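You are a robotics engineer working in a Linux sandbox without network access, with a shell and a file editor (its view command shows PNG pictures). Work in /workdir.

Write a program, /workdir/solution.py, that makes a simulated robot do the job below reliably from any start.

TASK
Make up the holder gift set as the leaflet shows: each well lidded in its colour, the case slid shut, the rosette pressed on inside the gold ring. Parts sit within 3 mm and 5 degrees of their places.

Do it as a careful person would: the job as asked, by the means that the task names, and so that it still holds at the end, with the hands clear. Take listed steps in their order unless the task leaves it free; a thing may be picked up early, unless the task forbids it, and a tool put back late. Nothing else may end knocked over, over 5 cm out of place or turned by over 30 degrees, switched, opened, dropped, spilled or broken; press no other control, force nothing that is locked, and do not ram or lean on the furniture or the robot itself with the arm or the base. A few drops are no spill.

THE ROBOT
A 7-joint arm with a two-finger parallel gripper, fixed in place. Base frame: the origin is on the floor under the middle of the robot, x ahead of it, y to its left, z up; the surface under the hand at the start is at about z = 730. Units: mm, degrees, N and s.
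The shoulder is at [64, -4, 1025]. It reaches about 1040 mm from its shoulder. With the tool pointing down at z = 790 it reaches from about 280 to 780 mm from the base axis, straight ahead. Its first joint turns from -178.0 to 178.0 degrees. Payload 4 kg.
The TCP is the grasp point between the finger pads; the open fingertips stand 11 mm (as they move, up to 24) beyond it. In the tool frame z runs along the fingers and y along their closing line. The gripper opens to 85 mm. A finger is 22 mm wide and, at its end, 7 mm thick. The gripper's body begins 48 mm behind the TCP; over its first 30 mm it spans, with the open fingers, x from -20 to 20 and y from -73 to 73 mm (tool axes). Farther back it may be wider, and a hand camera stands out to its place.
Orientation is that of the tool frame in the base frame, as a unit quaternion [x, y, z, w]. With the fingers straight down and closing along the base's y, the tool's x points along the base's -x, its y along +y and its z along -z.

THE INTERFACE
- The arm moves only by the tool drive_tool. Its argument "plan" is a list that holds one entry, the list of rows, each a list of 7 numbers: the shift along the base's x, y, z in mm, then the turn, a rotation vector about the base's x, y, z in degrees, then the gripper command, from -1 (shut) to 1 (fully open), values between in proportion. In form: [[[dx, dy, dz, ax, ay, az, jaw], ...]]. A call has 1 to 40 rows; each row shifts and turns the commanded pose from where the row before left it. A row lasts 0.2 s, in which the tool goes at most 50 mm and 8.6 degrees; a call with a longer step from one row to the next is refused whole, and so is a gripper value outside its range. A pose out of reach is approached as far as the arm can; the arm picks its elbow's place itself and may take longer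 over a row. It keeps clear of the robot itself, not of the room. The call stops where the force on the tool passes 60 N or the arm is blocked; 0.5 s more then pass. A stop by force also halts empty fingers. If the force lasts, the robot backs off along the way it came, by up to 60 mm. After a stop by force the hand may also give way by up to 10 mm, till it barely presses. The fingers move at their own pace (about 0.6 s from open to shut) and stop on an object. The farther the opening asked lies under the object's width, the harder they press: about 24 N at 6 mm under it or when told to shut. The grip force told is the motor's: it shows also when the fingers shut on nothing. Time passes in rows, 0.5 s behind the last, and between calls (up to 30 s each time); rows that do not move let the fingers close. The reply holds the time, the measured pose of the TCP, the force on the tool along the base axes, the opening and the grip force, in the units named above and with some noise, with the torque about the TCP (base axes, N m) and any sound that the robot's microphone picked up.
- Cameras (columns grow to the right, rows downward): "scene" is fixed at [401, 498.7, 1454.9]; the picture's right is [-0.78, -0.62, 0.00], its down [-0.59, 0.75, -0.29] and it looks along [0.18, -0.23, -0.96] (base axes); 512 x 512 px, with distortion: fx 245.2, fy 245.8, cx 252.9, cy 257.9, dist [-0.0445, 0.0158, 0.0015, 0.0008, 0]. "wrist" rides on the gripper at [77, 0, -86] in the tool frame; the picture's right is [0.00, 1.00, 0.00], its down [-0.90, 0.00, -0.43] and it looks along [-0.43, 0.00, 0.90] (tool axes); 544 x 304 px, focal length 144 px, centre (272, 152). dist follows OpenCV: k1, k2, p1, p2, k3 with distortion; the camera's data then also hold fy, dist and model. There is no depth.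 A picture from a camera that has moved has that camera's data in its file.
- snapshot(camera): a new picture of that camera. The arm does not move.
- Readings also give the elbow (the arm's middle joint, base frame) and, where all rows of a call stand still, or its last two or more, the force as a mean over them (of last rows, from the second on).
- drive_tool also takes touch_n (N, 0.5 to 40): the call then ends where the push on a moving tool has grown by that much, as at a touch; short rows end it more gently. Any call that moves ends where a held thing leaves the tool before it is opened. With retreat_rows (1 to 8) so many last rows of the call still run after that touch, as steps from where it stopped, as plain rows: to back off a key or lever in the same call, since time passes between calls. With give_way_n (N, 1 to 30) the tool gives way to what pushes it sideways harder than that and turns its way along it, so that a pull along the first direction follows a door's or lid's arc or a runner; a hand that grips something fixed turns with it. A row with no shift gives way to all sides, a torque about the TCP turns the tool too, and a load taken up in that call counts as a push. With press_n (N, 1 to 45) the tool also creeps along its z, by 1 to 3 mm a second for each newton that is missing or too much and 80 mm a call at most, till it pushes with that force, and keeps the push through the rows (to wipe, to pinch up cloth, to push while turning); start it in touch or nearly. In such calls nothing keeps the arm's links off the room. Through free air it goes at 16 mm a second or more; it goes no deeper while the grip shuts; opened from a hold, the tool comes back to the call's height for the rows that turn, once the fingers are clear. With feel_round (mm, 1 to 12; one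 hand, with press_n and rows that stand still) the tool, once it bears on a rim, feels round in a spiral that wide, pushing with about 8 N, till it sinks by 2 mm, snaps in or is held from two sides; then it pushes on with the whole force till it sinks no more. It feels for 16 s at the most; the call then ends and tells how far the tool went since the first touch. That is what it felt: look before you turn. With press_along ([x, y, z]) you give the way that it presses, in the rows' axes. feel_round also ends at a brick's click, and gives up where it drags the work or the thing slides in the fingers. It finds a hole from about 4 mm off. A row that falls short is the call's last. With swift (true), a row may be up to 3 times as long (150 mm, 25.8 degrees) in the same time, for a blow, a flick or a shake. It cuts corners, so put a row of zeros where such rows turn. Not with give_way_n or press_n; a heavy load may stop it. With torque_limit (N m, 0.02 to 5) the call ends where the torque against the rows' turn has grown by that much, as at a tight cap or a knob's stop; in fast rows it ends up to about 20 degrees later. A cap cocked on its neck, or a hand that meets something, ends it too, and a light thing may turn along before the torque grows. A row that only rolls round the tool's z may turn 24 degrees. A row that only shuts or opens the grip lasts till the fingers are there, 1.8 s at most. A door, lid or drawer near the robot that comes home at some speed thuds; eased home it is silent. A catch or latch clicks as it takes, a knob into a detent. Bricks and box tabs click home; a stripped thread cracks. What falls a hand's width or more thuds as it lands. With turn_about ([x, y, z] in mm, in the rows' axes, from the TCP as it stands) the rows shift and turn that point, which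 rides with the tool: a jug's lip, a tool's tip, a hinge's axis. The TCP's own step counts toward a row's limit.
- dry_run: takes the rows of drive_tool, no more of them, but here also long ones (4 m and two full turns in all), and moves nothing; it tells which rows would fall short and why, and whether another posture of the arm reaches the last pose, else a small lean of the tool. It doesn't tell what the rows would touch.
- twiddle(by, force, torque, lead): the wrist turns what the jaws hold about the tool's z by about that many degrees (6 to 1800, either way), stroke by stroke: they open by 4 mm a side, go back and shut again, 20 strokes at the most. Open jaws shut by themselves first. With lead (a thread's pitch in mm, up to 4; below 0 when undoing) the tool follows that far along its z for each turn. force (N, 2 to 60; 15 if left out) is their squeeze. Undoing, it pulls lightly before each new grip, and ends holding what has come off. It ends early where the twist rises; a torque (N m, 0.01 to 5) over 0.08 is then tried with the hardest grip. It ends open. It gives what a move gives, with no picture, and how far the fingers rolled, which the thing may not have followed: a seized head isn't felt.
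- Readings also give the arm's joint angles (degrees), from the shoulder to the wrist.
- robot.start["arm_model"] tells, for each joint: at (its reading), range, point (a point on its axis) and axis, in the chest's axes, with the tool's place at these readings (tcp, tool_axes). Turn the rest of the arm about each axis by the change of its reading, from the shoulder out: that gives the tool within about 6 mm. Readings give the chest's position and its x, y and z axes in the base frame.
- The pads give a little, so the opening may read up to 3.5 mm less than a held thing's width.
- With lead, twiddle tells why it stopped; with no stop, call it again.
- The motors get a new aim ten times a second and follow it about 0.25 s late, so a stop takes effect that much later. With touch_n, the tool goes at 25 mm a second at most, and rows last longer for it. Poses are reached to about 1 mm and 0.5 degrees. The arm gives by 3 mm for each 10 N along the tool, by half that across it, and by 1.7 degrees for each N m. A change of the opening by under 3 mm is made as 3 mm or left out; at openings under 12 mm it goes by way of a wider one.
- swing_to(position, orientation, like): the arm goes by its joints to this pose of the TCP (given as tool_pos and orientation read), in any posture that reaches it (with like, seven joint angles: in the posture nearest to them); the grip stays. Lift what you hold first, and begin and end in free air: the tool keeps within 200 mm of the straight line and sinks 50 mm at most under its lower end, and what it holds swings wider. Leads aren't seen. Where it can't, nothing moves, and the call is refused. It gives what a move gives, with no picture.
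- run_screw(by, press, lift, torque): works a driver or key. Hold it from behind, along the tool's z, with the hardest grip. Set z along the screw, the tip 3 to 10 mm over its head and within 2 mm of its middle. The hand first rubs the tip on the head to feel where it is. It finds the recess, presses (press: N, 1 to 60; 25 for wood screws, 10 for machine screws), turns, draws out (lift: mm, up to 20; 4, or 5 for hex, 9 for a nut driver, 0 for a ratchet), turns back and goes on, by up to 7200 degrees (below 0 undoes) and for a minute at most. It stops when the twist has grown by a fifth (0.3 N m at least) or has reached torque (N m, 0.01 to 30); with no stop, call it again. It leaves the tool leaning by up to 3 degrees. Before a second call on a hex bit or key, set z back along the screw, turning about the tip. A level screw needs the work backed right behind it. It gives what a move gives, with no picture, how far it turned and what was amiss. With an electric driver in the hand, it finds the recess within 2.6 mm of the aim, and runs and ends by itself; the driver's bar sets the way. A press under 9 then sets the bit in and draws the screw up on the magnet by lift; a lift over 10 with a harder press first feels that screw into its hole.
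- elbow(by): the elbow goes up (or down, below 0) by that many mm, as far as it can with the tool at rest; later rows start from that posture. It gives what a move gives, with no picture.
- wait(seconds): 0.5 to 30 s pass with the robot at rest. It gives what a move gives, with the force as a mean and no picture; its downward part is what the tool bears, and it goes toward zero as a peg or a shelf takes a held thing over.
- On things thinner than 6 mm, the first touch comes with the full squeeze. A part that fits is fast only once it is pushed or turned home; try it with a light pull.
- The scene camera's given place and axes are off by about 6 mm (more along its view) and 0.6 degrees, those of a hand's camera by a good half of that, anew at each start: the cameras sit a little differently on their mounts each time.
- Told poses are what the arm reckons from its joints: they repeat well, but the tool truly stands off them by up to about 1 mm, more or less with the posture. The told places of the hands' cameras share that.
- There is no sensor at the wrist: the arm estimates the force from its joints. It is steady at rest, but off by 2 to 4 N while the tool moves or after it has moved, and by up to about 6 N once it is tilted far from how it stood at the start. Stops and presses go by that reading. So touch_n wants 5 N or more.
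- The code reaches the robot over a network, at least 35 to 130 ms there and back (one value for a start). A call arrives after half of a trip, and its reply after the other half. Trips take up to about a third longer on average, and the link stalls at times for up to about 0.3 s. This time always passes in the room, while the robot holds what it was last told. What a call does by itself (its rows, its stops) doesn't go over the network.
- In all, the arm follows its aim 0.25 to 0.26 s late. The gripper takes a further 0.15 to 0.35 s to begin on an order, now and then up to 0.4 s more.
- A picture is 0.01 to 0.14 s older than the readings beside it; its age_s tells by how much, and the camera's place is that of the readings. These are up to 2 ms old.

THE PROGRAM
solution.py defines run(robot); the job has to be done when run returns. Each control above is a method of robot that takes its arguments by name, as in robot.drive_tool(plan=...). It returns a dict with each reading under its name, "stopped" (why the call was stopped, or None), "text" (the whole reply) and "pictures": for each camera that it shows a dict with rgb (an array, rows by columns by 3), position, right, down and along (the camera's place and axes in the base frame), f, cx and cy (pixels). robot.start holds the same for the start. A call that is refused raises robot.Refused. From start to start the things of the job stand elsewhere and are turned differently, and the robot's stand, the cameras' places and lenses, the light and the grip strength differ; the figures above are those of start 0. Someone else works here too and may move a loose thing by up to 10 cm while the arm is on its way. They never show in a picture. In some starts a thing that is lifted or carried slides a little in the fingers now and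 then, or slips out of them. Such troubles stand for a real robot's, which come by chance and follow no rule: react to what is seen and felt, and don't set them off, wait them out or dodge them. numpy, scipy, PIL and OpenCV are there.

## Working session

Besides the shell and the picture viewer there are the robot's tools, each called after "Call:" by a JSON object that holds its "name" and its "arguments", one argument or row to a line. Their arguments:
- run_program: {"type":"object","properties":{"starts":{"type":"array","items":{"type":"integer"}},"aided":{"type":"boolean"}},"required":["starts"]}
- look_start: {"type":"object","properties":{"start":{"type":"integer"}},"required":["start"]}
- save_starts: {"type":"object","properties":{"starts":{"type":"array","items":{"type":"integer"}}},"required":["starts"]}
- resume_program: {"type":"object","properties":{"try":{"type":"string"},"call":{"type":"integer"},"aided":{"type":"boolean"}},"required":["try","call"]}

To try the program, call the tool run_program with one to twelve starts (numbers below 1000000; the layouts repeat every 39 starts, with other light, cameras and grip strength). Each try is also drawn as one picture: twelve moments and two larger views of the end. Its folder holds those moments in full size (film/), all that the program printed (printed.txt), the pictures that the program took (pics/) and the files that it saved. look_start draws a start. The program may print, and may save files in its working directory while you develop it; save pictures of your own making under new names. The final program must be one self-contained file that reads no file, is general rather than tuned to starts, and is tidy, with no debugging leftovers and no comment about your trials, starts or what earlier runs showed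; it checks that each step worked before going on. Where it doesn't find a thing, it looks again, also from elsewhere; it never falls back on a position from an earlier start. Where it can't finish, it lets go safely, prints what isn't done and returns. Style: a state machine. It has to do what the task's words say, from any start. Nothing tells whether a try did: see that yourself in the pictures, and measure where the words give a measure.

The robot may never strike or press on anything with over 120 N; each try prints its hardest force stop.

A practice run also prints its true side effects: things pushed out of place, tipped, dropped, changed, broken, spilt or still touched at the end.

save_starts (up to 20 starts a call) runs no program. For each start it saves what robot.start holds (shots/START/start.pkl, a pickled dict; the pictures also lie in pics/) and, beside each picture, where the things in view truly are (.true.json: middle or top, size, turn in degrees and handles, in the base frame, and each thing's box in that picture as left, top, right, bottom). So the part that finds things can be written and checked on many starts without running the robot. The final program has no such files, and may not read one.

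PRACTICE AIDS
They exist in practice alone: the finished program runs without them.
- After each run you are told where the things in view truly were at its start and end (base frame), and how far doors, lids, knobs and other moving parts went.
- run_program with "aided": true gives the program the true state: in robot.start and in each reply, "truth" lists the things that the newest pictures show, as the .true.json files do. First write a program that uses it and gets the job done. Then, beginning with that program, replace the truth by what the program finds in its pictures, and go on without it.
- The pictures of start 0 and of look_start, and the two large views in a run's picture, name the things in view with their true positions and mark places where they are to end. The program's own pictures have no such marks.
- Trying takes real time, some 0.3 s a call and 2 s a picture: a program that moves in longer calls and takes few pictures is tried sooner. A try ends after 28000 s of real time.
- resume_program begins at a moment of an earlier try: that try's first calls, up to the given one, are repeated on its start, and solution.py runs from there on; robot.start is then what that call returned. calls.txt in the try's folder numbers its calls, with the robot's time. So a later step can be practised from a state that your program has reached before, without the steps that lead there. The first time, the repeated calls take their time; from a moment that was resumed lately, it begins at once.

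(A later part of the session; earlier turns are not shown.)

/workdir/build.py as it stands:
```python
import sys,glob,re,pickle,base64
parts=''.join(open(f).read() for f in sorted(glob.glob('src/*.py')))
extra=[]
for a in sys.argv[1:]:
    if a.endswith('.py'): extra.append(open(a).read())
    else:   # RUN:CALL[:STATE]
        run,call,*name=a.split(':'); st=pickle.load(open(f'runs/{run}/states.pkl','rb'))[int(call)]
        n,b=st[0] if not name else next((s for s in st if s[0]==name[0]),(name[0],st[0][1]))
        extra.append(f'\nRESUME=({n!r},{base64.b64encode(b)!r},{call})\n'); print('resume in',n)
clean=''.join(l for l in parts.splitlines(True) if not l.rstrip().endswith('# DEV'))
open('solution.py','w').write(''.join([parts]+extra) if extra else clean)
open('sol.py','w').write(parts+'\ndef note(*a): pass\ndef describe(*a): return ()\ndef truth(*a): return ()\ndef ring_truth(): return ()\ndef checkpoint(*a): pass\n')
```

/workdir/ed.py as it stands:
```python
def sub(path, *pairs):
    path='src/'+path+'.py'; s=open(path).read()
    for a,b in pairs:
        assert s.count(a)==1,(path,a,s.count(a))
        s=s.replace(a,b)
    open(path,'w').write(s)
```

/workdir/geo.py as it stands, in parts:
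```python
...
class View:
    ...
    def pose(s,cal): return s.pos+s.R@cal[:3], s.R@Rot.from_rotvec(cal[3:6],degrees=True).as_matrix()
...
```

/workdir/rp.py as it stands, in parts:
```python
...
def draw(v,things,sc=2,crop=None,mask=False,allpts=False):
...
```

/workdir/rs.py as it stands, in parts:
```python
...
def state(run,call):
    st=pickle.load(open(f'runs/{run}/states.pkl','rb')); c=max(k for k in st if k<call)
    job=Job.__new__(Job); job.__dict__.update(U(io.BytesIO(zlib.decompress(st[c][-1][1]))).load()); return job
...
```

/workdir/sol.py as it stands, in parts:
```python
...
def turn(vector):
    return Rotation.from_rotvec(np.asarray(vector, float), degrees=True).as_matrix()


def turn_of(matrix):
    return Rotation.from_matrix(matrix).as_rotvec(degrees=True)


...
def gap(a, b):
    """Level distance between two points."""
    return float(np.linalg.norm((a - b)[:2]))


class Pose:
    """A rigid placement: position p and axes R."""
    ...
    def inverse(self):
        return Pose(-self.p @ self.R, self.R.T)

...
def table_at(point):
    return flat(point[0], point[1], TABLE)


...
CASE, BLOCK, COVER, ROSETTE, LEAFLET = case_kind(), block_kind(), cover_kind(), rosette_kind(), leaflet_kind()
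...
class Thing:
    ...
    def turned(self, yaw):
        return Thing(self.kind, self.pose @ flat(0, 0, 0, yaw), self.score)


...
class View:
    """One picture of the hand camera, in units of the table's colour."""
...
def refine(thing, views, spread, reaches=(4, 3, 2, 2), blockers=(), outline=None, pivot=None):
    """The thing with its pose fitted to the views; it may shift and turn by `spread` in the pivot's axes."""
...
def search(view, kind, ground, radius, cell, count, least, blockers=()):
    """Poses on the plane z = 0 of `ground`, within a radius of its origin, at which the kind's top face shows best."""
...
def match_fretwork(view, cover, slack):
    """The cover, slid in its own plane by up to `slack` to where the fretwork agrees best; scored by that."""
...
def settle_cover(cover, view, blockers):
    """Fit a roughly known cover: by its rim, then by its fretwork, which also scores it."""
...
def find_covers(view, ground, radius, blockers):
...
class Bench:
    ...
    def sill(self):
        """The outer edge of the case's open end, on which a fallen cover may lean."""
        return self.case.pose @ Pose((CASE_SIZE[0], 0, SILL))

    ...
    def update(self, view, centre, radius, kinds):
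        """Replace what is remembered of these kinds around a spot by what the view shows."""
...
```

```bash
cd /workdir && cat src/e_sight.py src/f_find.py && cat rp.py dv.py
```

```text
# ---------------------------------------------------------------- sight

class Eye:
    """What has been learnt about the hand camera: how it sits on its mount, the table's colour and the case's hue."""

    def __init__(self):
        self.mount = np.zeros(6)
        self.grey = self.case_hue = None


class View:
    """One picture of the hand camera, in units of the table's colour."""

    def __init__(self, picture, eye, opening, margin=4):
        axes = np.array([picture["right"], picture["down"], picture["along"]], float).T
        self.told = Pose(picture["position"], Rotation.from_matrix(axes).as_matrix())
        self.hand = self.told @ CAMERA.inverse()
        self.eye, self.f = eye, picture["f"]
        self.centre = np.array([picture["cx"], picture["cy"]]) - 0.5
        self.clear = np.zeros(picture["rgb"].shape[:2], np.uint8)
        self.clear[3:-30, 3:-3] = 1
        for link in fingers(opening) + HAND_BODY[:1]:
            self.block_out(link.placed(self.hand), margin)
        rgb = picture["rgb"].astype(np.float32)
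        self.grey = self.table_colour(rgb) if eye.grey is None else eye.grey
        self.image = rgb / self.grey

    @property
    def camera(self):
        return self.told.nudged(self.eye.mount)

    def table_colour(self, rgb):
        """The commonest plain colour on the upper half of the picture."""
        pixels = rgb[:len(rgb) // 2:3, ::3].reshape(-1, 3)
        colour = np.median(pixels, axis=0)
        for spread in (0.3, 0.2, 0.12):
            near = np.abs(pixels / np.maximum(colour, 1) - 1).max(1) < spread
            colour = np.median(pixels[near], axis=0) if near.any() else colour
        return np.maximum(colour, 1)

    def pixels(self, local):
        """Where points given in the camera's frame show."""
        return self.f * local[..., :2] / np.maximum(local[..., 2:], 1.0) + self.centre

    def project(self, points):
        return self.pixels(self.camera.inverse()(points))

    def block_out(self, solid, margin):
        corners = self.camera.inverse()(solid.lattice(10))
        corners = corners[corners[:, 2] > 15]
        if len(corners):
            hull = cv2.convexHull(self.pixels(corners).round().astype(np.int32))
            cv2.fillConvexPoly(self.clear, hull, 0)
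            cv2.polylines(self.clear, [hull], True, 0, 2 * margin)

    def shows(self, pixels):
        size = np.array(self.clear.shape[::-1]) - 1
        columns, rows = np.moveaxis(np.clip(pixels.round(), 0, size).astype(int), -1, 0)
        return self.clear[rows, columns] > 0

    def sample(self, pixels):
        pixels = np.clip(pixels, -9, 9999).astype(np.float32)
        return cv2.remap(self.image, pixels[..., 0], pixels[..., 1], cv2.INTER_CUBIC, borderMode=cv2.BORDER_REPLICATE)

    def sees(self, points, blockers=()):
        seen = self.shows(self.project(points))
        for solid in blockers:
            seen &= ~solid.hides(points, self.camera.p)
        return seen

    def colours(self, points, blockers=()):
        """The colours at those of the points that are in view."""
        return self.sample(self.project(points)[None])[0][self.sees(points, blockers)]

    def plan(self, frame, radius, cell, blockers=()):
        """The picture laid onto the plane z = 0 of a frame (rows along y), and where it holds."""
        steps = np.arange(-int(radius / cell), int(radius / cell) + 1) * cell
        points = frame(np.stack([*np.meshgrid(steps, steps), np.zeros((len(steps),) * 2)], -1))
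        return self.sample(self.project(points)), self.sees(points.reshape(-1, 3), blockers).reshape(points.shape[:2]), steps

    def edges(self, outline, local, solids, reach):
        """Look for the outline's edges, within `reach` pixels of where the pose `local` (camera frame) puts them.

        Gives the points' numbers, the pixels found, the directions across, and how many points were in view.
        """
        eye = local.inverse().p
        points = local(outline.point)
        pixels = self.pixels(points)
        along, inward = (self.pixels(points + 0.2 * way @ local.R.T) - pixels for way in (outline.along, outline.inward))
        along /= np.linalg.norm(along, axis=1, keepdims=True) + 1e-9
        across = along[:, ::-1] * (-1, 1)
        width = (inward * across).sum(1)
        across *= np.sign(width)[:, None]
        seen = (points[:, 2] > 20) & self.shows(pixels) & (np.abs(width) > 0.03)
        seen &= outline.side * ((eye - outline.point) * outline.inward).sum(1) >= 0
        for solid in solids:
            seen &= ~solid.hides(outline.point, eye)

        steps = np.arange(-reach - 1.5, reach + 1.6, 0.5)
        line = pixels[:, None] + steps[:, None] * across[:, None]
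        profile = sum(self.sample(line + k * along[:, None]) for k in (-1, 0, 1)) / 3
        profile = (profile * outline.tint[:, None]).sum(2)
        slope = (profile[:, 4:] + profile[:, 3:-1] - profile[:, 1:-3] - profile[:, :-4]) / 3
        before, peak, after, steps = slope[:, :-2], slope[:, 1:-1], slope[:, 2:], steps[3:-3]
        merit = np.where((peak >= before) & (peak > after) & (peak > 0.04), peak * np.exp(-0.8 * (steps / reach) ** 2), 0)
        numbers = np.flatnonzero(seen & (merit.max(1) > 0))
        best = numbers, merit[numbers].argmax(1)
        offset = steps[best[1]] + 0.25 * (before[best] - after[best]) / (before[best] + after[best] - 2 * peak[best])
        return numbers, pixels[numbers] + offset[:, None] * across[numbers], across[numbers], int(seen.sum())


def fit_edges(views, outline, solids, place, spread, reaches):
    """Find x such that the outline, at place(x, k) in the camera frame of view k, lies on the pictures' edges.

    `spread` tells how far each entry of x may be from zero.  Also gives the share of edge points that agree.
    """
    spread = np.array(spread, float)
    free = np.flatnonzero(spread)
    x = np.zeros(len(spread))

    def misses(x):
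        return np.concatenate([((view.pixels(place(x, k)(outline.point[numbers])) - pixels) * across).sum(1)
                               for k, (view, (numbers, pixels, across, _)) in enumerate(zip(views, found))])

    for reach in reaches:
        found = [view.edges(outline, place(x, k), solids, reach) for k, view in enumerate(views)]
        miss = misses(x)
        if len(miss) < 10:
            return x, 0.0
        slopes = np.array([misses(x + 0.01 * np.eye(len(x))[k]) - miss for k in free]).T / 0.01
        prior, step = 0.5 / spread[free] ** 2, np.zeros(len(free))
        for tolerance in (0.6 * reach, 0.3 * reach, 0.2 * reach, 0.2 * reach):
            weighted = slopes.T / (1 + ((miss + slopes @ step) / tolerance) ** 2)
            step = -np.linalg.solve(weighted @ slopes + np.diag(prior), weighted @ miss + prior * x[free])
        x[free] += step
    in_view = sum(count for *_, count in found)
    return x, float((np.abs(misses(x)) < 0.8).sum() / max(in_view, 0.25 * len(outline.point)))


def refine(thing, views, spread, reaches=(4, 3, 2, 2), blockers=(), outline=None, pivot=None):
    """The thing with its pose fitted to the views; it may shift and turn by `spread` in the pivot's axes."""
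    pivot = pivot or thing.pose
    rest = pivot.inverse() @ thing.pose
    cameras = [view.camera.inverse() for view in views]
    solids = thing.kind.solids + [solid.placed(thing.pose.inverse()) for solid in blockers]
    x, score = fit_edges(views, outline or thing.kind.outline, solids,
                         lambda x, k: cameras[k] @ pivot.nudged(x) @ rest, spread, reaches)
    return Thing(thing.kind, pivot.nudged(x) @ rest, score)


def calibrate(case, views):
    """Fit the camera's mount and the case together, to views from different sides."""
    def place(x, k):
        sway = np.r_[x[12 + 3 * k:15 + 3 * k], 0, 0, 0]
        return views[k].told.nudged(x[6:12] + sway).inverse() @ case.pose.nudged(x[:6])

    spread = [15, 15, 0, 0, 0, 3] + [3.0] * 3 + [0.4] * 3 + [0.4] * 3 * len(views)
    x, score = fit_edges(views, CASE.outline, CASE.solids, place, spread, (9, 7, 5, 4, 3, 2, 2, 2))
    return Thing(CASE, case.pose.nudged(x[:6]), score), x[6:12]


def search(view, kind, ground, radius, cell, count, least, blockers=()):
    """Poses on the plane z = 0 of `ground`, within a radius of its origin, at which the kind's top face shows best."""
    face = kind.face
    top = np.median(face.point[:, 2])
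    frame = ground @ Pose(Z * (kind.rest + top))
    size = int(np.linalg.norm(face.point[:, :2], axis=1).max() / cell) + 2
    image, clear, steps = view.plan(frame, radius + size * cell, cell, blockers)
    tints, groups = np.unique(face.tint, axis=0, return_inverse=True)
    slopes = []
    for tint in tints:
        measure = cv2.GaussianBlur(image @ tint.astype(np.float32), (0, 0), 0.9)
        slope = np.array(np.gradient(measure))[::-1]
        slopes.append(slope * clear / np.maximum(np.linalg.norm(slope, axis=0), 0.04))

    yaws = np.arange(0, kind.period or 1, max(4.0, 100.0 / size))
    scores = np.zeros((len(yaws), *clear.shape), np.float32)
    for score, yaw in zip(scores, yaws):
        turned = face.placed(flat(0, 0, 0, yaw))
        columns, rows = (turned.point[:, :2] / cell).round().astype(int).T + size
        for group, axis in itertools.product(range(len(tints)), range(2)):
            kernel = np.zeros((2 * size + 1,) * 2, np.float32)
            np.add.at(kernel, (rows, columns), turned.inward[:, axis] * (groups.ravel() == group) / len(rows))
            score += cv2.filter2D(slopes[group][axis], -1, kernel, borderType=cv2.BORDER_CONSTANT)

    best = scores.max(0) * (np.hypot(*np.meshgrid(steps, steps)) <= radius)
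    rows, columns = np.nonzero((best > least) & (best == cv2.dilate(best, np.ones((7, 7)))))
    order = np.argsort(-best[rows, columns])[:count]
    return [Thing(kind, frame @ flat(steps[c], steps[r], -top, yaws[scores[:, r, c].argmax()]), best[r, c])
            for r, c in zip(rows[order], columns[order])]


# ---------------------------------------------------------------- finding things

def fretwork(cell):
    """How the cover's plate looks from above, roughly."""
    xs, ys = (np.arange(-int(half / cell), int(half / cell) + 1) * cell for half in (102, 48))
    points = np.array([(x, y, 0) for y in ys for x in xs])
    holes = sum(np.exp(-(((petal.inverse()(points) - (6.5, 0, 0)) / (4.5, 2.6, 1)) ** 2).sum(1)) for petal in PETALS)
    return -holes.reshape(len(ys), len(xs)).astype(np.float32)


FRETWORK_CELL = 1.5
FRETWORK = fretwork(FRETWORK_CELL)


def match_fretwork(view, cover, slack):
    """The cover, slid in its own plane by up to `slack` to where the fretwork agrees best; scored by that."""
    image, clear, steps = view.plan(cover.pose, 102 + slack, FRETWORK_CELL)
    measure = image @ np.float32((0.8, 0.2, -0.7))
    margin = (len(steps) - len(FRETWORK)) // 2 - int(slack / FRETWORK_CELL)
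    weight = clear.astype(np.float32)
    mean = cv2.GaussianBlur(measure * weight, (0, 0), 14) / (cv2.GaussianBlur(weight, (0, 0), 14) + 1e-3)
    scores = cv2.matchTemplate(((measure - mean) * weight)[margin:-margin], FRETWORK, cv2.TM_CCOEFF_NORMED)
    _, score, _, where = cv2.minMaxLoc(scores)
    shift = (where - (np.array(scores.shape[::-1]) - 1) / 2) * FRETWORK_CELL
    return Thing(COVER, cover.pose.nudged([*shift, 0, 0, 0, 0]), score)


def settle_cover(cover, view, blockers):
    """Fit a roughly known cover: by its rim, then by its fretwork, which also scores it."""
    cover = refine(cover, [view], (15, 15, 6, 4, 4, 5), (7, 5, 4, 3), blockers, COVER.face)
    cover = match_fretwork(view, cover, 24)
    if cover.score > 0.12:
        cover = refine(cover, [view], (4, 4, 5, 3, 3, 2), (3, 2, 2, 1.5), blockers)
    return match_fretwork(view, cover, 0)


def lip_evidence(view, cover, blockers):
    """How well the rim, and the redder wood of the lip, agree with the cover lying this way round."""
    colours = view.colours(cover.pose([(LIP[0] + 5, y, LIP[2]) for y in range(-45, 46, 10)]), blockers)
    reddish = (colours[:, 1] < 0.72 * colours[:, 0]).sum() - 0.5 * len(colours)
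    return reddish / 20 + refine(cover, [view], (0.1, 0, 0, 0, 0, 0), (2,), blockers, COVER.face).score


def find_covers(view, ground, radius, blockers):
    guesses = search(view, COVER, ground, radius, 4.0, 5, 0.4, blockers)
    guesses += [guess.turned(180) for guess in guesses]
    best = max((settle_cover(guess, view, blockers) for guess in guesses), key=lambda cover: cover.score, default=None)
    if best is None or best.score < 0.5:
        return []
    local = ground.inverse() @ best.pose
    if local.tilt > 20 or abs(local.p[2] - COVER.rest) > 26:
        return []
    return [max((best, best.turned(180)), key=lambda cover: lip_evidence(view, cover, blockers))]


def rings(radii, z):
    return np.concatenate([Outline.ring((0, 0, z), radius, 1, BRIGHT, 20).point for radius in radii])


def shades(colours):
    """Hue (-180 to 180), saturation and value."""
    hsv = cv2.cvtColor(np.maximum(colours, 0).reshape(1, -1, 3), cv2.COLOR_RGB2HSV).reshape(colours.shape)
    return wrap(hsv[..., 0]), hsv[..., 1], hsv[..., 2]


def bare(colours):
    _, saturation, value = shades(colours)
    return (saturation < 0.15) & (value > 0.55) & (value < 1.2)


def stands_on_table(view, thing, radius, blockers):
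    """Tells a thing from a printed picture of it."""
    colours = view.colours(thing.pose(rings((radius, radius + 6), 0)), blockers + thing.solids)
    return len(colours) >= 8 and bare(colours).mean() > 0.4


def round_kind(view, pose, blockers):
    """Which of the round things has the colours seen at this pose."""
    points = pose(rings((10, 13, 16), DISC))
    colours = view.colours(points, blockers)
    if len(colours) < 20:
        return None
    hue, saturation, value = shades(colours)
    roughness = np.median(np.abs(np.diff(value)) / np.maximum(value[1:] + value[:-1], 0.01) * 2)
    hue, saturation, value = np.median([hue, saturation, value], axis=1)
    if -18 < hue < 12 and saturation > 0.4 and value > 0.6:
        return LIDS["red"]
    if 105 < hue < 165 and saturation > 0.24:
        return LIDS["green"]
    if 39 < hue < 62 and saturation > 0.5 and roughness < 0.075 and value > 0.8:
        return LIDS["yellow"]
    if 35.5 < hue < 50 and saturation > 0.45 and roughness > 0.085:
        return ROSETTE
    return None


def find_lids(view, ground, radius, blockers):
    lids = []
    for kind in LIDS.values():
        for guess in search(view, kind, ground, radius, 2.0, 12, 0.55, blockers):
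            lid = refine(guess, [view], (5, 5, 0, 0, 0, 0), (3, 2, 2), blockers, kind.face)
            if lid.score > 0.55 and round_kind(view, lid.pose, blockers + lid.solids[:1]) is kind:
                lids.append(lid)
    return [lid for lid in lids if stands_on_table(view, lid, 32, blockers)]


def off_colour(image, background):
    """How far the colour, whatever its brightness, is from that of the pixels marked as background."""
    tone = image / np.maximum(image.sum(2, keepdims=True), 0.05)
    return np.linalg.norm(tone - np.median(tone[background], axis=0), axis=2)


def centre_rosette(view, rosette):
    """Move the pose to the middle of the patch that differs in colour from the table."""
    pose = rosette.pose
    for _ in range(3):
        image, _, steps = view.plan(pose.shifted(Z * 7), 26, 0.5)
        x, y = np.meshgrid(steps, steps)
        distance = np.hypot(x, y)
        contrast = off_colour(image, (distance > 24) & (distance < 26))
        patch = (distance < 13) | (distance < 25.5) & (contrast > 0.5 * np.median(contrast[distance < 17]))
        pose = pose.nudged([x[patch].mean(), y[patch].mean(), 0, 0, 0, 0])
    return Thing(ROSETTE, pose, rosette.score)


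def rosette_on_cover(view, cover):
    """The rosette's place in the cover's frame, or None: the middle of a patch that is yellower or brighter than the wood."""
    image, clear, steps = view.plan(cover.pose.shifted(Z * 7), 105, 0.5)
    x, y = np.meshgrid(steps, steps)
    radius = np.hypot(x, y)
    around = (radius > 30) & (radius < 33)
    contrast, glare = off_colour(image, around), image[..., 1] / np.median(image[around][:, 1])
    wood = clear & (np.abs(y) < 52) & ((radius < 25) | (radius > 29.5))

    density = cv2.blur((wood & (contrast > 0.06) & (glare > 0.55)).astype(np.float32), (60, 60))
    _, most, _, spot = cv2.minMaxLoc(density)
    note("  density", most)  # DEV
    if most < 0.35:
        return None
    spot = steps[list(spot)]
    for _ in range(10):
        distance = np.hypot(x - spot[0], y - spot[1])
        gold = (contrast > 0.5 * np.median(contrast[distance < 17])) | (glare > 1.2)
        patch = (distance < 17) | (distance < 24) & gold & wood
        spot = np.array([x[patch].mean(), y[patch].mean()])
    return np.r_[spot, 0]


def find_rosettes(view, ground, radius, blockers):
    guesses = search(view, ROSETTE, ground, radius, 2.0, 12, 0.6, blockers)
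    return [centre_rosette(view, guess) for guess in guesses
            if round_kind(view, guess.pose, blockers) is ROSETTE and stands_on_table(view, guess, 32, blockers)]


def find_blocks(view, ground, radius, blockers):
    blocks = [refine(guess, [view], (5, 5, 0, 0, 0, 5), (3, 2, 2), blockers)
              for guess in search(view, BLOCK, ground, radius, 2.0, 6, 0.55, blockers)]
    return [block for block in blocks if block.score > 0.87 and stands_on_table(view, block, 58, blockers)]


def find_case(view):
    guesses = search(view, CASE, table_at(view.camera.p), 450, 3.5, 3, 0.4)
    cases = [refine(guess, [view], (15, 15, 8, 0, 0, 5), (5, 4, 3, 2, 2)) for guess in guesses]
    for case in sorted(cases, key=lambda case: -case.score):
        felt = view.colours(case.pose([(x, y, FELT) for x in (-35, 35) for y in range(-40, 41, 8)]), case.solids)
        if case.score > 0.45 and len(felt) >= 6 and np.mean(felt[:, 1] < 0.45 * felt[:, 0]) > 0.7:
            return Thing(CASE, case.pose.levelled(TABLE))
    return None


def find_leaflets(view, bench, blockers):
    """Sheets that stand behind the case and face the robot."""
    leaflets = []
    for guess in search(view, LEAFLET, table_at(view.camera.p), 650, 6.0, 14, 0.6, blockers):
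        local = bench.inverse() @ guess.pose
        paper = view.colours(guess.pose(SHEET([(x, 15, 0) for x in range(-200, 201, 10)])))
        table = view.colours(guess.pose([(x, -10, 0) for x in range(-200, 201, 10)]))
        if (abs(local.yaw) < 25 and CASE_SIZE[1] < local.p[1] < 350 and min(len(paper), len(table)) >= 10
                and bare(table).mean() > 0.5 and np.median(paper.min(1)) > 1.15 * np.median(table)):
            leaflets.append(refine(guess, [view], (40, 8, 0, 0, 0, 4), (8, 6, 4, 3, 2), blockers))
    return [leaflet for leaflet in leaflets if leaflet.score > 0.55]


def find_edge(view, bench):
    """The bench's frame, moved toward the robot as far as the clearest step from table to floor."""
    image, clear, steps = view.plan(bench, 450, 3.0)
    slope = np.gradient(cv2.GaussianBlur(image.mean(2), (0, 0), 1.0), axis=0)
    steepness = [np.median(row[seen]) if seen.sum() > 60 and y < -CASE_SIZE[1] - 30 else 0 for row, seen, y in zip(slope, clear, steps)]
    return bench @ Pose(Y * steps[np.argmax(steepness)])


def distinct(things, apart):
    """Of things that lie closer than `apart`, only the best."""
    kept = []
    for thing in sorted(things, key=lambda thing: -thing.score):
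        if all(gap(thing.pose.p, other.pose.p) > apart for other in kept):
            kept.append(thing)
    return kept


FINDERS = {BLOCK: find_blocks, COVER: find_covers, ROSETTE: find_rosettes, **dict.fromkeys(LIDS.values(), find_lids)}
from sol import *
from dv import *
import re
np.set_printoptions(suppress=True,precision=2,linewidth=160)
def views(run):
    txt=open(f'runs/{run}/notes.txt').read()
    m=re.search(r'case \[(.*?)\] (\S+) \S+ \[(.*?)\]',txt)
    eye=Eye(); L=log(run); out={}; op=85
    for i,(n,k,o) in enumerate(L):
        if 'gripper_width' in o: op=o['gripper_width']
        if n=='snapshot':
            if eye.grey is None: eye.grey=View(o['pictures']['wrist'],eye,op).grey; eye.mount=np.array(m[3].split(','),float)
            v=View(o['pictures']['wrist'],eye,op); v.truth=o.get('truth'); v.rgb=o['pictures']['wrist']['rgb']; v.opening=op; out[i]=v
    return out,Thing(CASE,flat(*map(float,m[1].split(',')),float(m[2])))
def draw(v,things,sc=2,crop=None,mask=False,allpts=False):
    im=np.clip(v.image*130,0,255)
    if mask: im[v.clear==0]+=(0,0,50)
    im=cv2.resize(np.clip(im,0,255).astype(np.uint8),None,fx=sc,fy=sc,interpolation=cv2.INTER_CUBIC)
    for t in things:
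        P=t.pose(t.kind.outline.point); ok=v.sees(P,t.solids)|allpts
        for q in v.project(P[ok]):
            if np.abs(q).max()<3000: cv2.circle(im,tuple(((q+.5)*sc-.5).round().astype(int)),0 if sc<3 else 1,(0,255,255),-1)
    if crop is not None:
        c=((v.project(crop[0]) if len(crop[0])==3 else np.array(crop[0]))*sc).astype(int); w,h=crop[1:]
        a=int(np.clip(c[0]-w//2,0,im.shape[1]-w));b=int(np.clip(c[1]-h//2,0,im.shape[0]-h)); im=im[b:b+h,a:a+w]
    return np.ascontiguousarray(im)
def ortho(v,pose,xr,yr,res,grid=5,gain=170):
    xs=np.arange(xr[0],xr[1],res); ys=np.arange(yr[1],yr[0],-res)
    P=pose(np.stack([*np.meshgrid(xs,ys),np.zeros((len(ys),len(xs)))],-1))
    im=(255*np.clip(v.sample(v.project(P))*gain/255,0,1)**.7).astype(np.uint8)
    if grid:
        for x in np.arange(np.ceil(xr[0]/grid)*grid,xr[1],grid):
            for y in np.arange(np.ceil(yr[0]/grid)*grid,yr[1],grid):
                cv2.circle(im,(int(round((x-xr[0])/res)),int(round((yr[1]-y)/res))),1,(0,0,255) if (x%10 or y%10) else (0,255,255),-1)
    return im
import pickle,cv2,numpy as np,glob,json
def log(run): return pickle.load(open(f'runs/{run}/log.pkl','rb'))
def pics(run): return [o['pictures']['wrist'] for n,k,o in log(run) if n=='snapshot']
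def grid(ims,cols,out='view/v.png',sc=1,label=True):
    ims=[cv2.resize(i,None,fx=sc,fy=sc,interpolation=cv2.INTER_CUBIC if sc>1 else cv2.INTER_AREA) for i in ims]
    h=max(i.shape[0] for i in ims);w=max(i.shape[1] for i in ims)
    ims=[np.pad(i,((0,h-i.shape[0]),(0,w-i.shape[1]),(0,0))) for i in ims]
    if label:
        for k,i in enumerate(ims): cv2.putText(i,str(label[k] if label is not True else k),(3,16),0,.55,(0,255,255),2)
    while len(ims)%cols: ims.append(ims[0]*0)
    cv2.imwrite(out,np.vstack([np.hstack(ims[i:i+cols]) for i in range(0,len(ims),cols)])[...,::-1])
```

```bash
cd /workdir && cat > t25.py <<'EOF'
from rs import *
job=state('062_start3',293); L=log('062_start3')
i=293-128; o=L[i][2]; print(L[i][0]); v=View(o['pictures']['wrist'],job.eye,o.get('gripper_width',28))
T=job.target; print(T.pose.p,T.pose.yaw,T.pose.tilt,T.score)
gs=search(v,COVER,table_at(T.pose.p),130,4.0,5,0.2,job.bench.bulk)
for g in gs: print(g.pose.p,g.pose.yaw,g.score,[round(settle_cover(x,v,job.bench.bulk).score,2) for x in (g,g.turned(180))])
s=settle_cover(T,v,job.bench.bulk); print(s.pose.p,s.pose.yaw,s.pose.tilt,s.score)
cv2.imwrite('view/v.png',draw(v,[T],mask=True)[...,::-1])
EOF
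python3 t25.py
```

```text
snapshot
[782.24 106.04 743.87] 81.82390278355335 4.618328903856484 0.8522107601165771
[782.24 110.04 742.  ] -100.0 0.6825768 [0.41, 0.38]
[774.24  54.04 742.  ] -100.0 0.5001718 [0.26, 0.26]
[770.24  30.04 742.  ] -100.0 0.44957426 [0.23, 0.23]
[794.24 178.04 742.  ] 84.0 0.4265099 [0.27, 0.27]
[738.24 134.04 742.  ] 172.0 0.37234092 [0.26, 0.25]
[782.68 105.1  744.09] 81.92037472406442 4.508590733357351 0.8323896527290344
```

View /workdir/view/v.png

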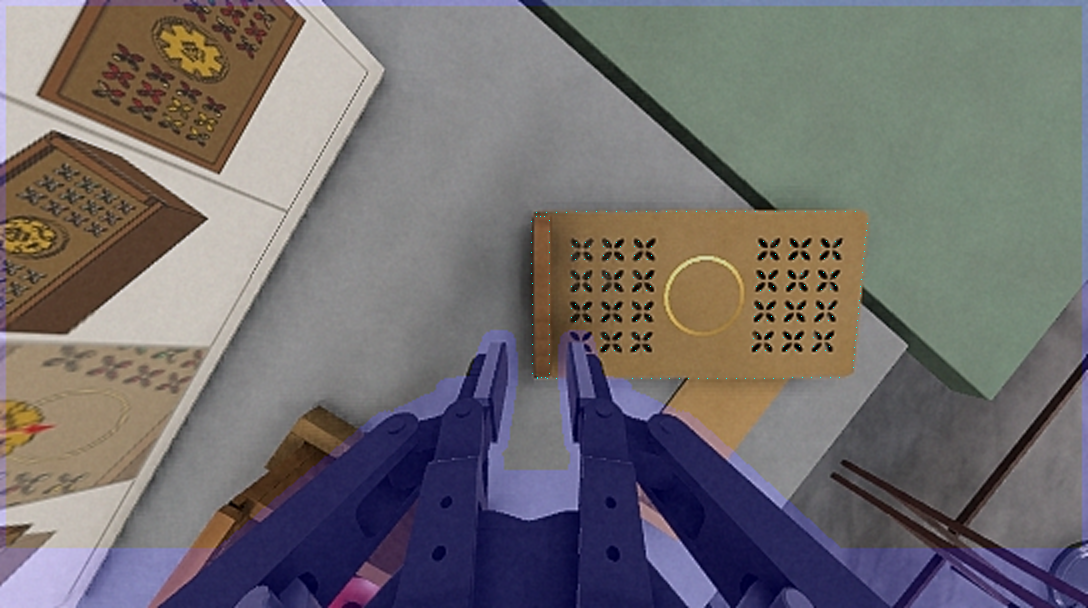

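```bash
cd /workdir && cat >> t25.py <<'EOF'
g=gs[0].turned(180); B=job.bench.bulk
def sh(t,s): o=T.pose.inverse()@t.pose; print(s,o.p,turn_of(o.R),round(t.score,2))
sh(g,'guess')
c=refine(g,[v],(15,15,6,4,4,5),(7,5,4,3),B,COVER.face); sh(c,'rim')
c=match_fretwork(v,c,24); sh(c,'fret')
c=refine(c,[v],(4,4,5,3,3,2),(3,2,2,1.5),B); sh(c,'all')
c=match_fretwork(v,c,0); sh(c,'fret')
c=settle_cover(c,v,B); sh(c,'again')
EOF
python3 t25.py | tail -6
```

```text
guess [ 4.1   0.57 -1.54] [ 0.06 -4.62 -1.82] 0.68
rim [ 1.9  -1.13 -3.93] [-1.86 -7.5   1.69] 0.64
fret [ 0.46 -2.67 -4.08] [-1.86 -7.5   1.69] 0.33
all [ 1.02 -1.92 -3.71] [-1.17 -7.9   1.1 ] 0.45
fret [ 1.02 -1.92 -3.71] [-1.17 -7.9   1.1 ] 0.38
again [ 1.04 -1.9  -3.68] [-1.2  -7.9   1.08] 0.38
```

```bash
cd /workdir && cat > /tmp/e.py <<'EOF'
from ed import sub
sub('f_find',('''    guesses += [guess.turned(180) for guess in guesses]
''','''    guesses += [Thing(COVER, guess.pose @ Pose(R=turn(Y * slope))) for guess in guesses[:2] for slope in (-5, 5)]
    guesses += [guess.turned(180) for guess in guesses]
'''))
sub('g_plan',('''        covers = [thing for thing in found if thing.kind is COVER]
        if COVER in kinds and gap(centre, self.sill.p) < radius + 120 and not (covers and covers[0].pose.tilt < 8):
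            ramps = [self.sill @ Pose(R=turn(Y * slope)) @ Pose((90, 0, -6)) for slope in (0, 8, 16, 23)]
            covers += [cover for ramp in ramps for cover in find_covers(view, ramp, 70, self.bulk)]
''','''        covers = [thing for thing in found if thing.kind is COVER]
        if COVER in kinds and not (covers and covers[0].pose.tilt < 8):
            planes = [old.pose @ Pose(Z * -COVER.rest) for old in self.loose if old.kind is COVER]
            planes += [self.sill @ Pose(R=turn(Y * slope)) @ Pose((90, 0, -6)) for slope in (0, 8, 16, 23)]
            covers += [cover for plane in planes if gap(plane.p, centre) < radius + 120 for cover in find_covers(view, plane, 70, self.bulk)]
'''))
EOF
python3 /tmp/e.py && python3 build.py dev.py && cat >> t25.py <<'EOF'
import time; t=time.time()
f=job.bench.update(v,T.pose.p,130,[COVER]); sh(f[0],'upd'); print(time.time()-t)
EOF
python3 t25.py | tail -2; cat sm.py
```

```text
upd [-0.89 -0.56  0.15] [-0.1  -0.11  0.1 ] 0.83
0.8760313987731934
import sys,glob,re,pickle,numpy as np
def vecs(l): return [np.array(v.split(),float) for v in re.findall(r'\[\s*(-?[\d.]+(?:\s+-?[\d.]+){2})\s*\]',l)]
for d in sorted(glob.glob(f'runs/{sys.argv[1]}*'),key=lambda d:int(d.split('start')[1])):
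    lines=open(d+'/notes.txt').read().split('\n')
    states=[l.split()[-1] for l in lines if '== ' in l]
    print('#',d[5:],{s:states.count(s) for s in dict.fromkeys(states) if s in('hunt','recover','rest','mend','herd','nudge','right') or (s,states.count(s)) not in [('find_case',1),('calibrate',1),('survey',2),('grasp',10),('carry',10),('seat',9),('inspect',9),('insert',1),('slide',1),('shut',1),('pinch',1),('stick',1),('press',1),('check_top',3),('finish',1)] and s not in('choose','approach')}, open(d+'/printed.txt').read().replace('\n','; '))
    for l in lines:
        v=vecs(l); show=False
        if re.search(r'STOP|LOST|lies|FELT|SOUND|entered False|!',l) and 'it sank' not in l: show=True
        elif re.search(r'\]   held ',l):
            sc=float(re.search(r' (\d\.\d\d) ',l)[1]); show=np.abs(v[0]).max()>2.5 or np.abs(v[1]).max()>2.5 or sc<0.35 or (len(v)>2 and np.abs(v[2]).max()>3)
        elif re.search(r'\]   (ring|pushed) ',l): show=' ring ' in l or np.abs(v[0]).max()>2.5
        elif ' result ' in l and len(v)>=2 and 'place' not in l: show=np.abs(v[0]).max()>2.3 or np.abs(v[1]).max()>3 or float(re.search(r' (\d\.\d\d) ',l)[1])<0.7
        elif ' grip ' in l: w=float(l.split()[2]); show=not(abs(w-45)<1 or abs(w-14.2)<1 or abs(w-11.8)<1)
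        elif ' seen ' in l and len(v)>1: show=np.abs(v[1]).max()>3
        elif ' down ' in l: show=np.abs(v[0]).max()>2
        elif '] case [' in l: show=len(v)>0 and np.abs(v[-1]).max()>1.7
        if show: print('   ',re.sub(r'\s+',' ',l)[:150].replace('; the commanded pose is now the measured one',''))
    L=pickle.load(open(d+'/log.pkl','rb')); T=np.array([[1,-1],[1,1]])/2**.5
    for n,k,o in L[::-1]:
        t={x['name']:np.array(x['centre']) for x in o.get('truth') or []}
        if 'stick-on rosette' in t and 'sliding fretwork lid' in t and 'presentation case' in t:
            print('    END rosette-ring',(T@(t['stick-on rosette']-t['sliding fretwork lid'])[:2]+(4.6,0)).round(1),'cover-case',(T@(t['sliding fretwork lid']-t['presentation case'])[:2]-(4.6,0)).round(1)); break
```

Call:
{"name": "run_program", "arguments": {
  "starts": [1,2,3,4,7,9,10,12,13,17],
  "aided": true
}}

```text
start 1: the program ran to its end; ended at 544 s after 316 calls; force stops 0; side effects: none; picture: runs/063_start1/film.png
truly, at the start (base frame, mm): waxed holder block middle [335.0, 411.0, 746.0], turned 48.0 degrees; waxed holder block middle [423.0, 553.0, 746.0], turned -149.0 degrees; waxed holder block middle [365.0, 302.0, 746.0], turned -152.0 degrees; knobbed lid middle [404.0, 210.0, 743.0], turned -68.0 degrees; knobbed lid middle [642.0, 130.0, 743.0], turned -174.0 degrees; knobbed lid middle [528.0, 185.0, 743.0], turned -56.0 degrees; knobbed lid middle [433.0, 450.0, 743.0], turned 154.0 degrees; knobbed lid middle [705.0, 194.0, 743.0], turned 51.0 degrees; knobbed lid middle [520.0, 49.0, 743.0], turned 55.0 degrees; sliding fretwork lid middle [713.0, 10.0, 748.0], turned -136.0 degrees; stick-on rosette middle [164.0, 426.0, 740.0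], turned -107.0 degrees
truly, at the end (base frame, mm): waxed holder block middle [511.0, 370.0, 752.0], turned 45.0 degrees; waxed holder block middle [610.0, 271.0, 752.0], turned -135.0 degrees; knobbed lid middle [527.0, 384.0, 775.0], turned -58.0 degrees; knobbed lid middle [496.0, 354.0, 775.0], turned 154.0 degrees; knobbed lid middle [625.0, 287.0, 775.0], turned 65.0 degrees; knobbed lid middle [596.0, 255.0, 775.0], turned 84.0 degrees; sliding fretwork lid middle [563.0, 318.0, 802.0], turned -45.0 degrees; stick-on rosette middle [561.0, 320.0, 806.0], turned 109.0 degrees; presentation case middle [560.0, 321.0, 766.0], turned -45.0 degrees; leaflet middle [803.0, 411.0, 863.0], turned -49.0 degrees

start 2: the program ran to its end; ended at 505 s after 282 calls; force stops 0; side effects: none; picture: runs/063_start2/film.png
truly, at the start (base frame, mm): waxed holder block middle [265.0, 394.0, 746.0], turned -45.0 degrees; waxed holder block middle [180.0, 595.0, 746.0], turned -6.0 degrees; waxed holder block middle [271.0, 222.0, 746.0], turned -126.0 degrees; knobbed lid middle [348.0, 170.0, 743.0], turned 3.0 degrees; knobbed lid middle [366.0, 442.0, 743.0], turned -146.0 degrees; knobbed lid middle [438.0, 75.0, 743.0], turned 38.0 degrees; knobbed lid middle [426.0, 232.0, 743.0], turned -122.0 degrees; knobbed lid middle [480.0, 135.0, 743.0], turned 103.0 degrees; knobbed lid middle [583.0, 159.0, 743.0], turned 14.0 degrees; sliding fretwork lid middle [685.0, -18.0, 748.0], turned 93.0 degrees; stick-on rosette middle [324.0, 579.0, 740.0], turned 131.0 degrees; presentation case middle [490.0, 320.0, 766.0], turned -45.0 degrees
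truly, at the end (base frame, mm): waxed holder block middle [540.0, 271.0, 752.0], turned 45.0 degrees; waxed holder block middle [440.0, 369.0, 752.0], turned -135.0 degrees; knobbed lid middle [455.0, 384.0, 775.0], turned 18.0 degrees; knobbed lid middle [424.0, 353.0, 775.0], turned 153.0 degrees; knobbed lid middle [556.0, 286.0, 775.0], turned 118.0 degrees; knobbed lid middle [525.0, 256.0, 775.0], turned 30.0 degrees; sliding fretwork lid middle [492.0, 318.0, 802.0], turned -45.0 degrees; stick-on rosette middle [489.0, 320.0, 806.0], turned -23.0 degrees; presentation case middle [489.0, 321.0, 766.0], turned -45.0 degrees; leaflet middle [724.0, 398.0, 863.0], turned -41.0 degrees

start 3: the program ran to its end; ended at 548 s after 296 calls; force stops 0; side effects: none; picture: runs/063_start3/film.png
truly, at the start (base frame, mm): waxed holder block middle [228.0, 536.0, 746.0], turned -173.0 degrees; waxed holder block middle [399.0, 515.0, 746.0], turned 164.0 degrees; waxed holder block middle [352.0, 394.0, 746.0], turned 103.0 degrees; knobbed lid middle [707.0, 263.0, 743.0], turned 78.0 degrees; knobbed lid middle [513.0, 204.0, 743.0], turned -136.0 degrees; knobbed lid middle [552.0, 143.0, 743.0], turned 123.0 degrees; knobbed lid middle [572.0, 657.0, 743.0], turned -143.0 degrees; knobbed lid middle [515.0, 317.0, 743.0], turned -71.0 degrees; knobbed lid middle [442.0, 286.0, 743.0], turned -61.0 degrees; sliding fretwork lid middle [783.0, 109.0, 749.0], turned 82.0 degrees; stick-on rosette middle [380.0, 652.0, 740.0], turned -43.0 degrees; presentation case middle [596.0, 426.0, 766.0], turned -45.0 degrees
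truly, at the end (base frame, mm): waxed holder block middle [547.0, 477.0, 752.0], turned -135.0 degrees; waxed holder block middle [646.0, 378.0, 752.0], turned 45.0 degrees; knobbed lid middle [632.0, 364.0, 775.0], turned 93.0 degrees; knobbed lid middle [662.0, 394.0, 775.0], turned 137.0 degrees; knobbed lid middle [533.0, 463.0, 775.0], turned -143.0 degrees; knobbed lid middle [563.0, 493.0, 775.0], turned -46.0 degrees; sliding fretwork lid middle [599.0, 424.0, 802.0], turned -45.0 degrees; stick-on rosette middle [597.0, 428.0, 806.0], turned -69.0 degrees; presentation case middle [596.0, 428.0, 766.0], turned -45.0 degrees; leaflet middle [859.0, 506.0, 863.0], turned -40.0 degrees

start 4: the program ran to its end; ended at 513 s after 276 calls; force stops 0; side effects: none; picture: runs/063_start4/film.png
truly, at the start (base frame, mm): waxed holder block middle [181.0, 561.0, 746.0], turned 13.0 degrees; waxed holder block middle [200.0, 300.0, 746.0], turned 72.0 degrees; waxed holder block middle [274.0, 250.0, 746.0], turned 37.0 degrees; knobbed lid middle [595.0, 152.0, 743.0], turned 99.0 degrees; knobbed lid middle [448.0, 13.0, 743.0], turned 126.0 degrees; knobbed lid middle [393.0, 146.0, 743.0], turned -32.0 degrees; knobbed lid middle [377.0, 243.0, 743.0], turned -17.0 degrees; knobbed lid middle [272.0, 414.0, 743.0], turned -55.0 degrees; knobbed lid middle [484.0, 124.0, 743.0], turned -56.0 degrees; sliding fretwork lid middle [626.0, -68.0, 753.0], turned 137.0 degrees; stick-on rosette middle [361.0, 513.0, 740.0], turned 78.0 degrees; wooden collar middle [65.0, 519.0, 754.0], turned -49.0 degrees; narrow ribbon reel middle [24.0, 560.0, 763.0], turned 130.0 degrees; narrow ribbon reel middle [-17.0, 601.0, 763.0], turned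 130.0 degrees; narrow ribbon reel middle [-58.0, 642.0, 763.0], turned 130.0 degrees
truly, at the end (base frame, mm): waxed holder block middle [539.0, 270.0, 752.0], turned 45.0 degrees; waxed holder block middle [440.0, 369.0, 752.0], turned 45.0 degrees; knobbed lid middle [455.0, 383.0, 775.0], turned 128.0 degrees; knobbed lid middle [425.0, 354.0, 775.0], turned -2.0 degrees; knobbed lid middle [554.0, 285.0, 775.0], turned -86.0 degrees; knobbed lid middle [523.0, 255.0, 775.0], turned -43.0 degrees; sliding fretwork lid middle [492.0, 318.0, 802.0], turned -45.0 degrees; stick-on rosette middle [488.0, 319.0, 806.0], turned -68.0 degrees; presentation case middle [489.0, 321.0, 766.0], turned -45.0 degrees; leaflet middle [723.0, 492.0, 863.0], turned -48.0 degrees

start 7: the program ran to its end; ended at 645 s after 351 calls; force stops 0; side effects: none; picture: runs/063_start7/film.png
truly, at the start (base frame, mm): waxed holder block middle [277.0, 317.0, 746.0], turned -106.0 degrees; waxed holder block middle [430.0, 147.0, 746.0], turned -137.0 degrees; waxed holder block middle [411.0, 253.0, 746.0], turned 45.0 degrees; knobbed lid middle [347.0, 527.0, 743.0], turned -18.0 degrees; knobbed lid middle [589.0, 93.0, 743.0], turned 70.0 degrees; knobbed lid middle [528.0, 195.0, 743.0], turned 7.0 degrees; knobbed lid middle [757.0, 110.0, 743.0], turned -71.0 degrees; knobbed lid middle [388.0, 407.0, 743.0], turned 131.0 degrees; knobbed lid middle [482.0, 82.0, 743.0], turned -114.0 degrees; sliding fretwork lid middle [744.0, -60.0, 752.0], turned -51.0 degrees; stick-on rosette middle [538.0, 561.0, 740.0], turned 142.0 degrees; presentation case middle [596.0, 285.0, 766.0], turned -45.0 degrees; leaflet middle [790.0, 414.0,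 863.0], turned -59.0 degrees
truly, at the end (base frame, mm): waxed holder block middle [646.0, 236.0, 752.0], turned -135.0 degrees; waxed holder block middle [548.0, 336.0, 752.0], turned 45.0 degrees; knobbed lid middle [563.0, 350.0, 775.0], turned -49.0 degrees; knobbed lid middle [533.0, 321.0, 775.0], turned -49.0 degrees; knobbed lid middle [662.0, 250.0, 775.0], turned 115.0 degrees; knobbed lid middle [631.0, 220.0, 775.0], turned -140.0 degrees; sliding fretwork lid middle [599.0, 283.0, 802.0], turned -45.0 degrees; stick-on rosette middle [597.0, 285.0, 806.0], turned 12.0 degrees; presentation case middle [596.0, 286.0, 766.0], turned -45.0 degrees; leaflet middle [790.0, 414.0, 863.0], turned -59.0 degrees

start 9: the program ran to its end; ended at 483 s after 278 calls; force stops 0; side effects: none; picture: runs/063_start9/film.png
truly, at the start (base frame, mm): waxed holder block middle [305.0, 423.0, 746.0], turned -146.0 degrees; waxed holder block middle [454.0, 553.0, 746.0], turned -135.0 degrees; waxed holder block middle [331.0, 341.0, 746.0], turned 50.0 degrees; knobbed lid middle [429.0, 295.0, 743.0], turned 180.0 degrees; knobbed lid middle [474.0, 166.0, 743.0], turned 9.0 degrees; knobbed lid middle [589.0, 189.0, 743.0], turned 62.0 degrees; knobbed lid middle [189.0, 489.0, 743.0], turned -98.0 degrees; knobbed lid middle [514.0, 245.0, 743.0], turned 140.0 degrees; knobbed lid middle [745.0, 264.0, 743.0], turned -69.0 degrees; sliding fretwork lid middle [775.0, 66.0, 748.0], turned -153.0 degrees; stick-on rosette middle [335.0, 577.0, 740.0], turned 135.0 degrees; presentation case middle [561.0, 391.0, 766.0], turned -45.0 degrees
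truly, at the end (base frame, mm): waxed holder block middle [511.0, 441.0, 752.0], turned -135.0 degrees; waxed holder block middle [609.0, 343.0, 752.0], turned -135.0 degrees; knobbed lid middle [527.0, 456.0, 775.0], turned 179.0 degrees; knobbed lid middle [496.0, 426.0, 775.0], turned 37.0 degrees; knobbed lid middle [623.0, 357.0, 775.0], turned 144.0 degrees; knobbed lid middle [593.0, 328.0, 775.0], turned -55.0 degrees; sliding fretwork lid middle [563.0, 388.0, 802.0], turned -45.0 degrees; stick-on rosette middle [560.0, 393.0, 806.0], turned -25.0 degrees; presentation case middle [560.0, 392.0, 766.0], turned -45.0 degrees; leaflet middle [802.0, 520.0, 863.0], turned -55.0 degrees

start 10: the program ran to its end; ended at 495 s after 282 calls; force stops 0; side effects: none; picture: runs/063_start10/film.png
truly, at the start (base frame, mm): waxed holder block middle [189.0, 427.0, 746.0], turned -16.0 degrees; waxed holder block middle [337.0, 531.0, 746.0], turned -118.0 degrees; waxed holder block middle [443.0, 260.0, 746.0], turned 122.0 degrees; knobbed lid middle [325.0, 274.0, 743.0], turned 149.0 degrees; knobbed lid middle [820.0, 153.0, 743.0], turned 64.0 degrees; knobbed lid middle [697.0, 145.0, 743.0], turned -131.0 degrees; knobbed lid middle [463.0, 525.0, 743.0], turned -172.0 degrees; knobbed lid middle [489.0, 149.0, 743.0], turned -46.0 degrees; knobbed lid middle [576.0, 133.0, 743.0], turned -165.0 degrees; sliding fretwork lid middle [645.0, -42.0, 752.0], turned 129.0 degrees; stick-on rosette middle [348.0, 368.0, 740.0], turned -146.0 degrees; presentation case middle [561.0, 320.0, 766.0], turned -45.0 degrees
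truly, at the end (base frame, mm): waxed holder block middle [512.0, 371.0, 752.0], turned -135.0 degrees; waxed holder block middle [610.0, 273.0, 752.0], turned 45.0 degrees; knobbed lid middle [596.0, 258.0, 775.0], turned 133.0 degrees; knobbed lid middle [497.0, 356.0, 775.0], turned 94.0 degrees; knobbed lid middle [625.0, 288.0, 775.0], turned -117.0 degrees; knobbed lid middle [528.0, 386.0, 775.0], turned -135.0 degrees; sliding fretwork lid middle [564.0, 319.0, 802.0], turned -45.0 degrees; stick-on rosette middle [560.0, 321.0, 806.0], turned 70.0 degrees; presentation case middle [560.0, 321.0, 766.0], turned -45.0 degrees; leaflet middle [713.0, 479.0, 863.0], turned -46.0 degrees

start 12: the program ran to its end; ended at 702 s after 365 calls; force stops 0; side effects: none; picture: runs/063_start12/film.png
truly, at the start (base frame, mm): waxed holder block middle [210.0, 510.0, 746.0], turned -166.0 degrees; waxed holder block middle [318.0, 474.0, 746.0], turned 21.0 degrees; waxed holder block middle [323.0, 357.0, 746.0], turned 48.0 degrees; knobbed lid middle [251.0, 626.0, 743.0], turned -94.0 degrees; knobbed lid middle [408.0, 268.0, 743.0], turned 151.0 degrees; knobbed lid middle [453.0, 179.0, 743.0], turned -178.0 degrees; knobbed lid middle [602.0, 279.0, 743.0], turned 51.0 degrees; knobbed lid middle [440.0, 362.0, 743.0], turned -41.0 degrees; knobbed lid middle [495.0, 248.0, 743.0], turned 71.0 degrees; sliding fretwork lid middle [620.0, 144.0, 748.0], turned 50.0 degrees; stick-on rosette middle [361.0, 623.0, 740.0], turned -101.0 degrees; wooden collar middle [100.0, 625.0, 754.0], turned -49.0 degrees
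truly, at the end (base frame, mm): waxed holder block middle [575.0, 378.0, 752.0], turned -135.0 degrees; waxed holder block middle [476.0, 477.0, 752.0], turned 46.0 degrees; knobbed lid middle [560.0, 363.0, 775.0], turned -139.0 degrees; knobbed lid middle [460.0, 462.0, 775.0], turned 142.0 degrees; knobbed lid middle [589.0, 394.0, 774.0], turned -56.0 degrees; knobbed lid middle [490.0, 492.0, 775.0], turned 86.0 degrees; sliding fretwork lid middle [528.0, 424.0, 802.0], turned -45.0 degrees; stick-on rosette middle [524.0, 428.0, 806.0], turned -111.0 degrees; presentation case middle [525.0, 428.0, 766.0], turned -45.0 degrees; leaflet middle [776.0, 573.0, 863.0], turned -46.0 degrees

start 13: the program ran to its end; ended at 463 s after 265 calls; force stops 0; side effects: none; picture: runs/063_start13/film.png
truly, at the start (base frame, mm): waxed holder block middle [264.0, 434.0, 746.0], turned 52.0 degrees; waxed holder block middle [296.0, 343.0, 746.0], turned 52.0 degrees; waxed holder block middle [386.0, 642.0, 746.0], turned 79.0 degrees; knobbed lid middle [355.0, 283.0, 743.0], turned -148.0 degrees; knobbed lid middle [388.0, 449.0, 743.0], turned 42.0 degrees; knobbed lid middle [485.0, 211.0, 743.0], turned -70.0 degrees; knobbed lid middle [186.0, 514.0, 743.0], turned 50.0 degrees; knobbed lid middle [469.0, 571.0, 743.0], turned 27.0 degrees; knobbed lid middle [753.0, 253.0, 743.0], turned -7.0 degrees; sliding fretwork lid middle [612.0, 33.0, 752.0], turned -45.0 degrees; stick-on rosette middle [335.0, 498.0, 740.0], turned -45.0 degrees; wooden collar middle [100.0, 554.0, 754.0], turned -49.0 degrees; presentation case middle [525.0, 356.0, 766.0], turned -45.0 degrees; narrow ribbon reel middle [59.0, 595.0, 763.0],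 turned 130.0 degrees
truly, at the end (base frame, mm): waxed holder block middle [477.0, 406.0, 752.0], turned 45.0 degrees; waxed holder block middle [576.0, 307.0, 752.0], turned 45.0 degrees; knobbed lid middle [492.0, 421.0, 775.0], turned -148.0 degrees; knobbed lid middle [461.0, 390.0, 774.0], turned -34.0 degrees; knobbed lid middle [591.0, 322.0, 775.0], turned -71.0 degrees; knobbed lid middle [560.0, 293.0, 775.0], turned 8.0 degrees; sliding fretwork lid middle [528.0, 353.0, 802.0], turned -45.0 degrees; stick-on rosette middle [524.0, 356.0, 806.0], turned 158.0 degrees; presentation case middle [525.0, 357.0, 766.0], turned -45.0 degrees; leaflet middle [739.0, 529.0, 863.0], turned -48.0 degrees

start 17: the program ran to its end; ended at 467 s after 275 calls; force stops 0; side effects: none; picture: runs/063_start17/film.png
truly, at the start (base frame, mm): waxed holder block middle [379.0, 486.0, 746.0], turned -122.0 degrees; waxed holder block middle [398.0, 243.0, 746.0], turned 29.0 degrees; waxed holder block middle [260.0, 328.0, 746.0], turned 171.0 degrees; knobbed lid middle [810.0, 14.0, 743.0], turned -45.0 degrees; knobbed lid middle [744.0, 61.0, 743.0], turned -65.0 degrees; knobbed lid middle [567.0, 21.0, 743.0], turned 124.0 degrees; knobbed lid middle [479.0, 162.0, 743.0], turned -66.0 degrees; knobbed lid middle [525.0, 101.0, 743.0], turned -32.0 degrees; knobbed lid middle [628.0, 62.0, 743.0], turned -40.0 degrees; sliding fretwork lid middle [718.0, -73.0, 752.0], turned -45.0 degrees; stick-on rosette middle [408.0, 381.0, 740.0], turned -133.0 degrees
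truly, at the end (base frame, mm): waxed holder block middle [581.0, 299.0, 752.0], turned -135.0 degrees; waxed holder block middle [682.0, 201.0, 752.0], turned -135.0 degrees; knobbed lid middle [667.0, 185.0, 775.0], turned -14.0 degrees; knobbed lid middle [566.0, 284.0, 775.0], turned -50.0 degrees; knobbed lid middle [697.0, 216.0, 775.0], turned -32.0 degrees; knobbed lid middle [596.0, 314.0, 775.0], turned -9.0 degrees; sliding fretwork lid middle [634.0, 247.0, 802.0], turned -45.0 degrees; stick-on rosette middle [632.0, 250.0, 806.0], turned 68.0 degrees; presentation case middle [631.0, 250.0, 766.0], turned -45.0 degrees; leaflet middle [874.0, 393.0, 863.0], turned -51.0 degrees
```

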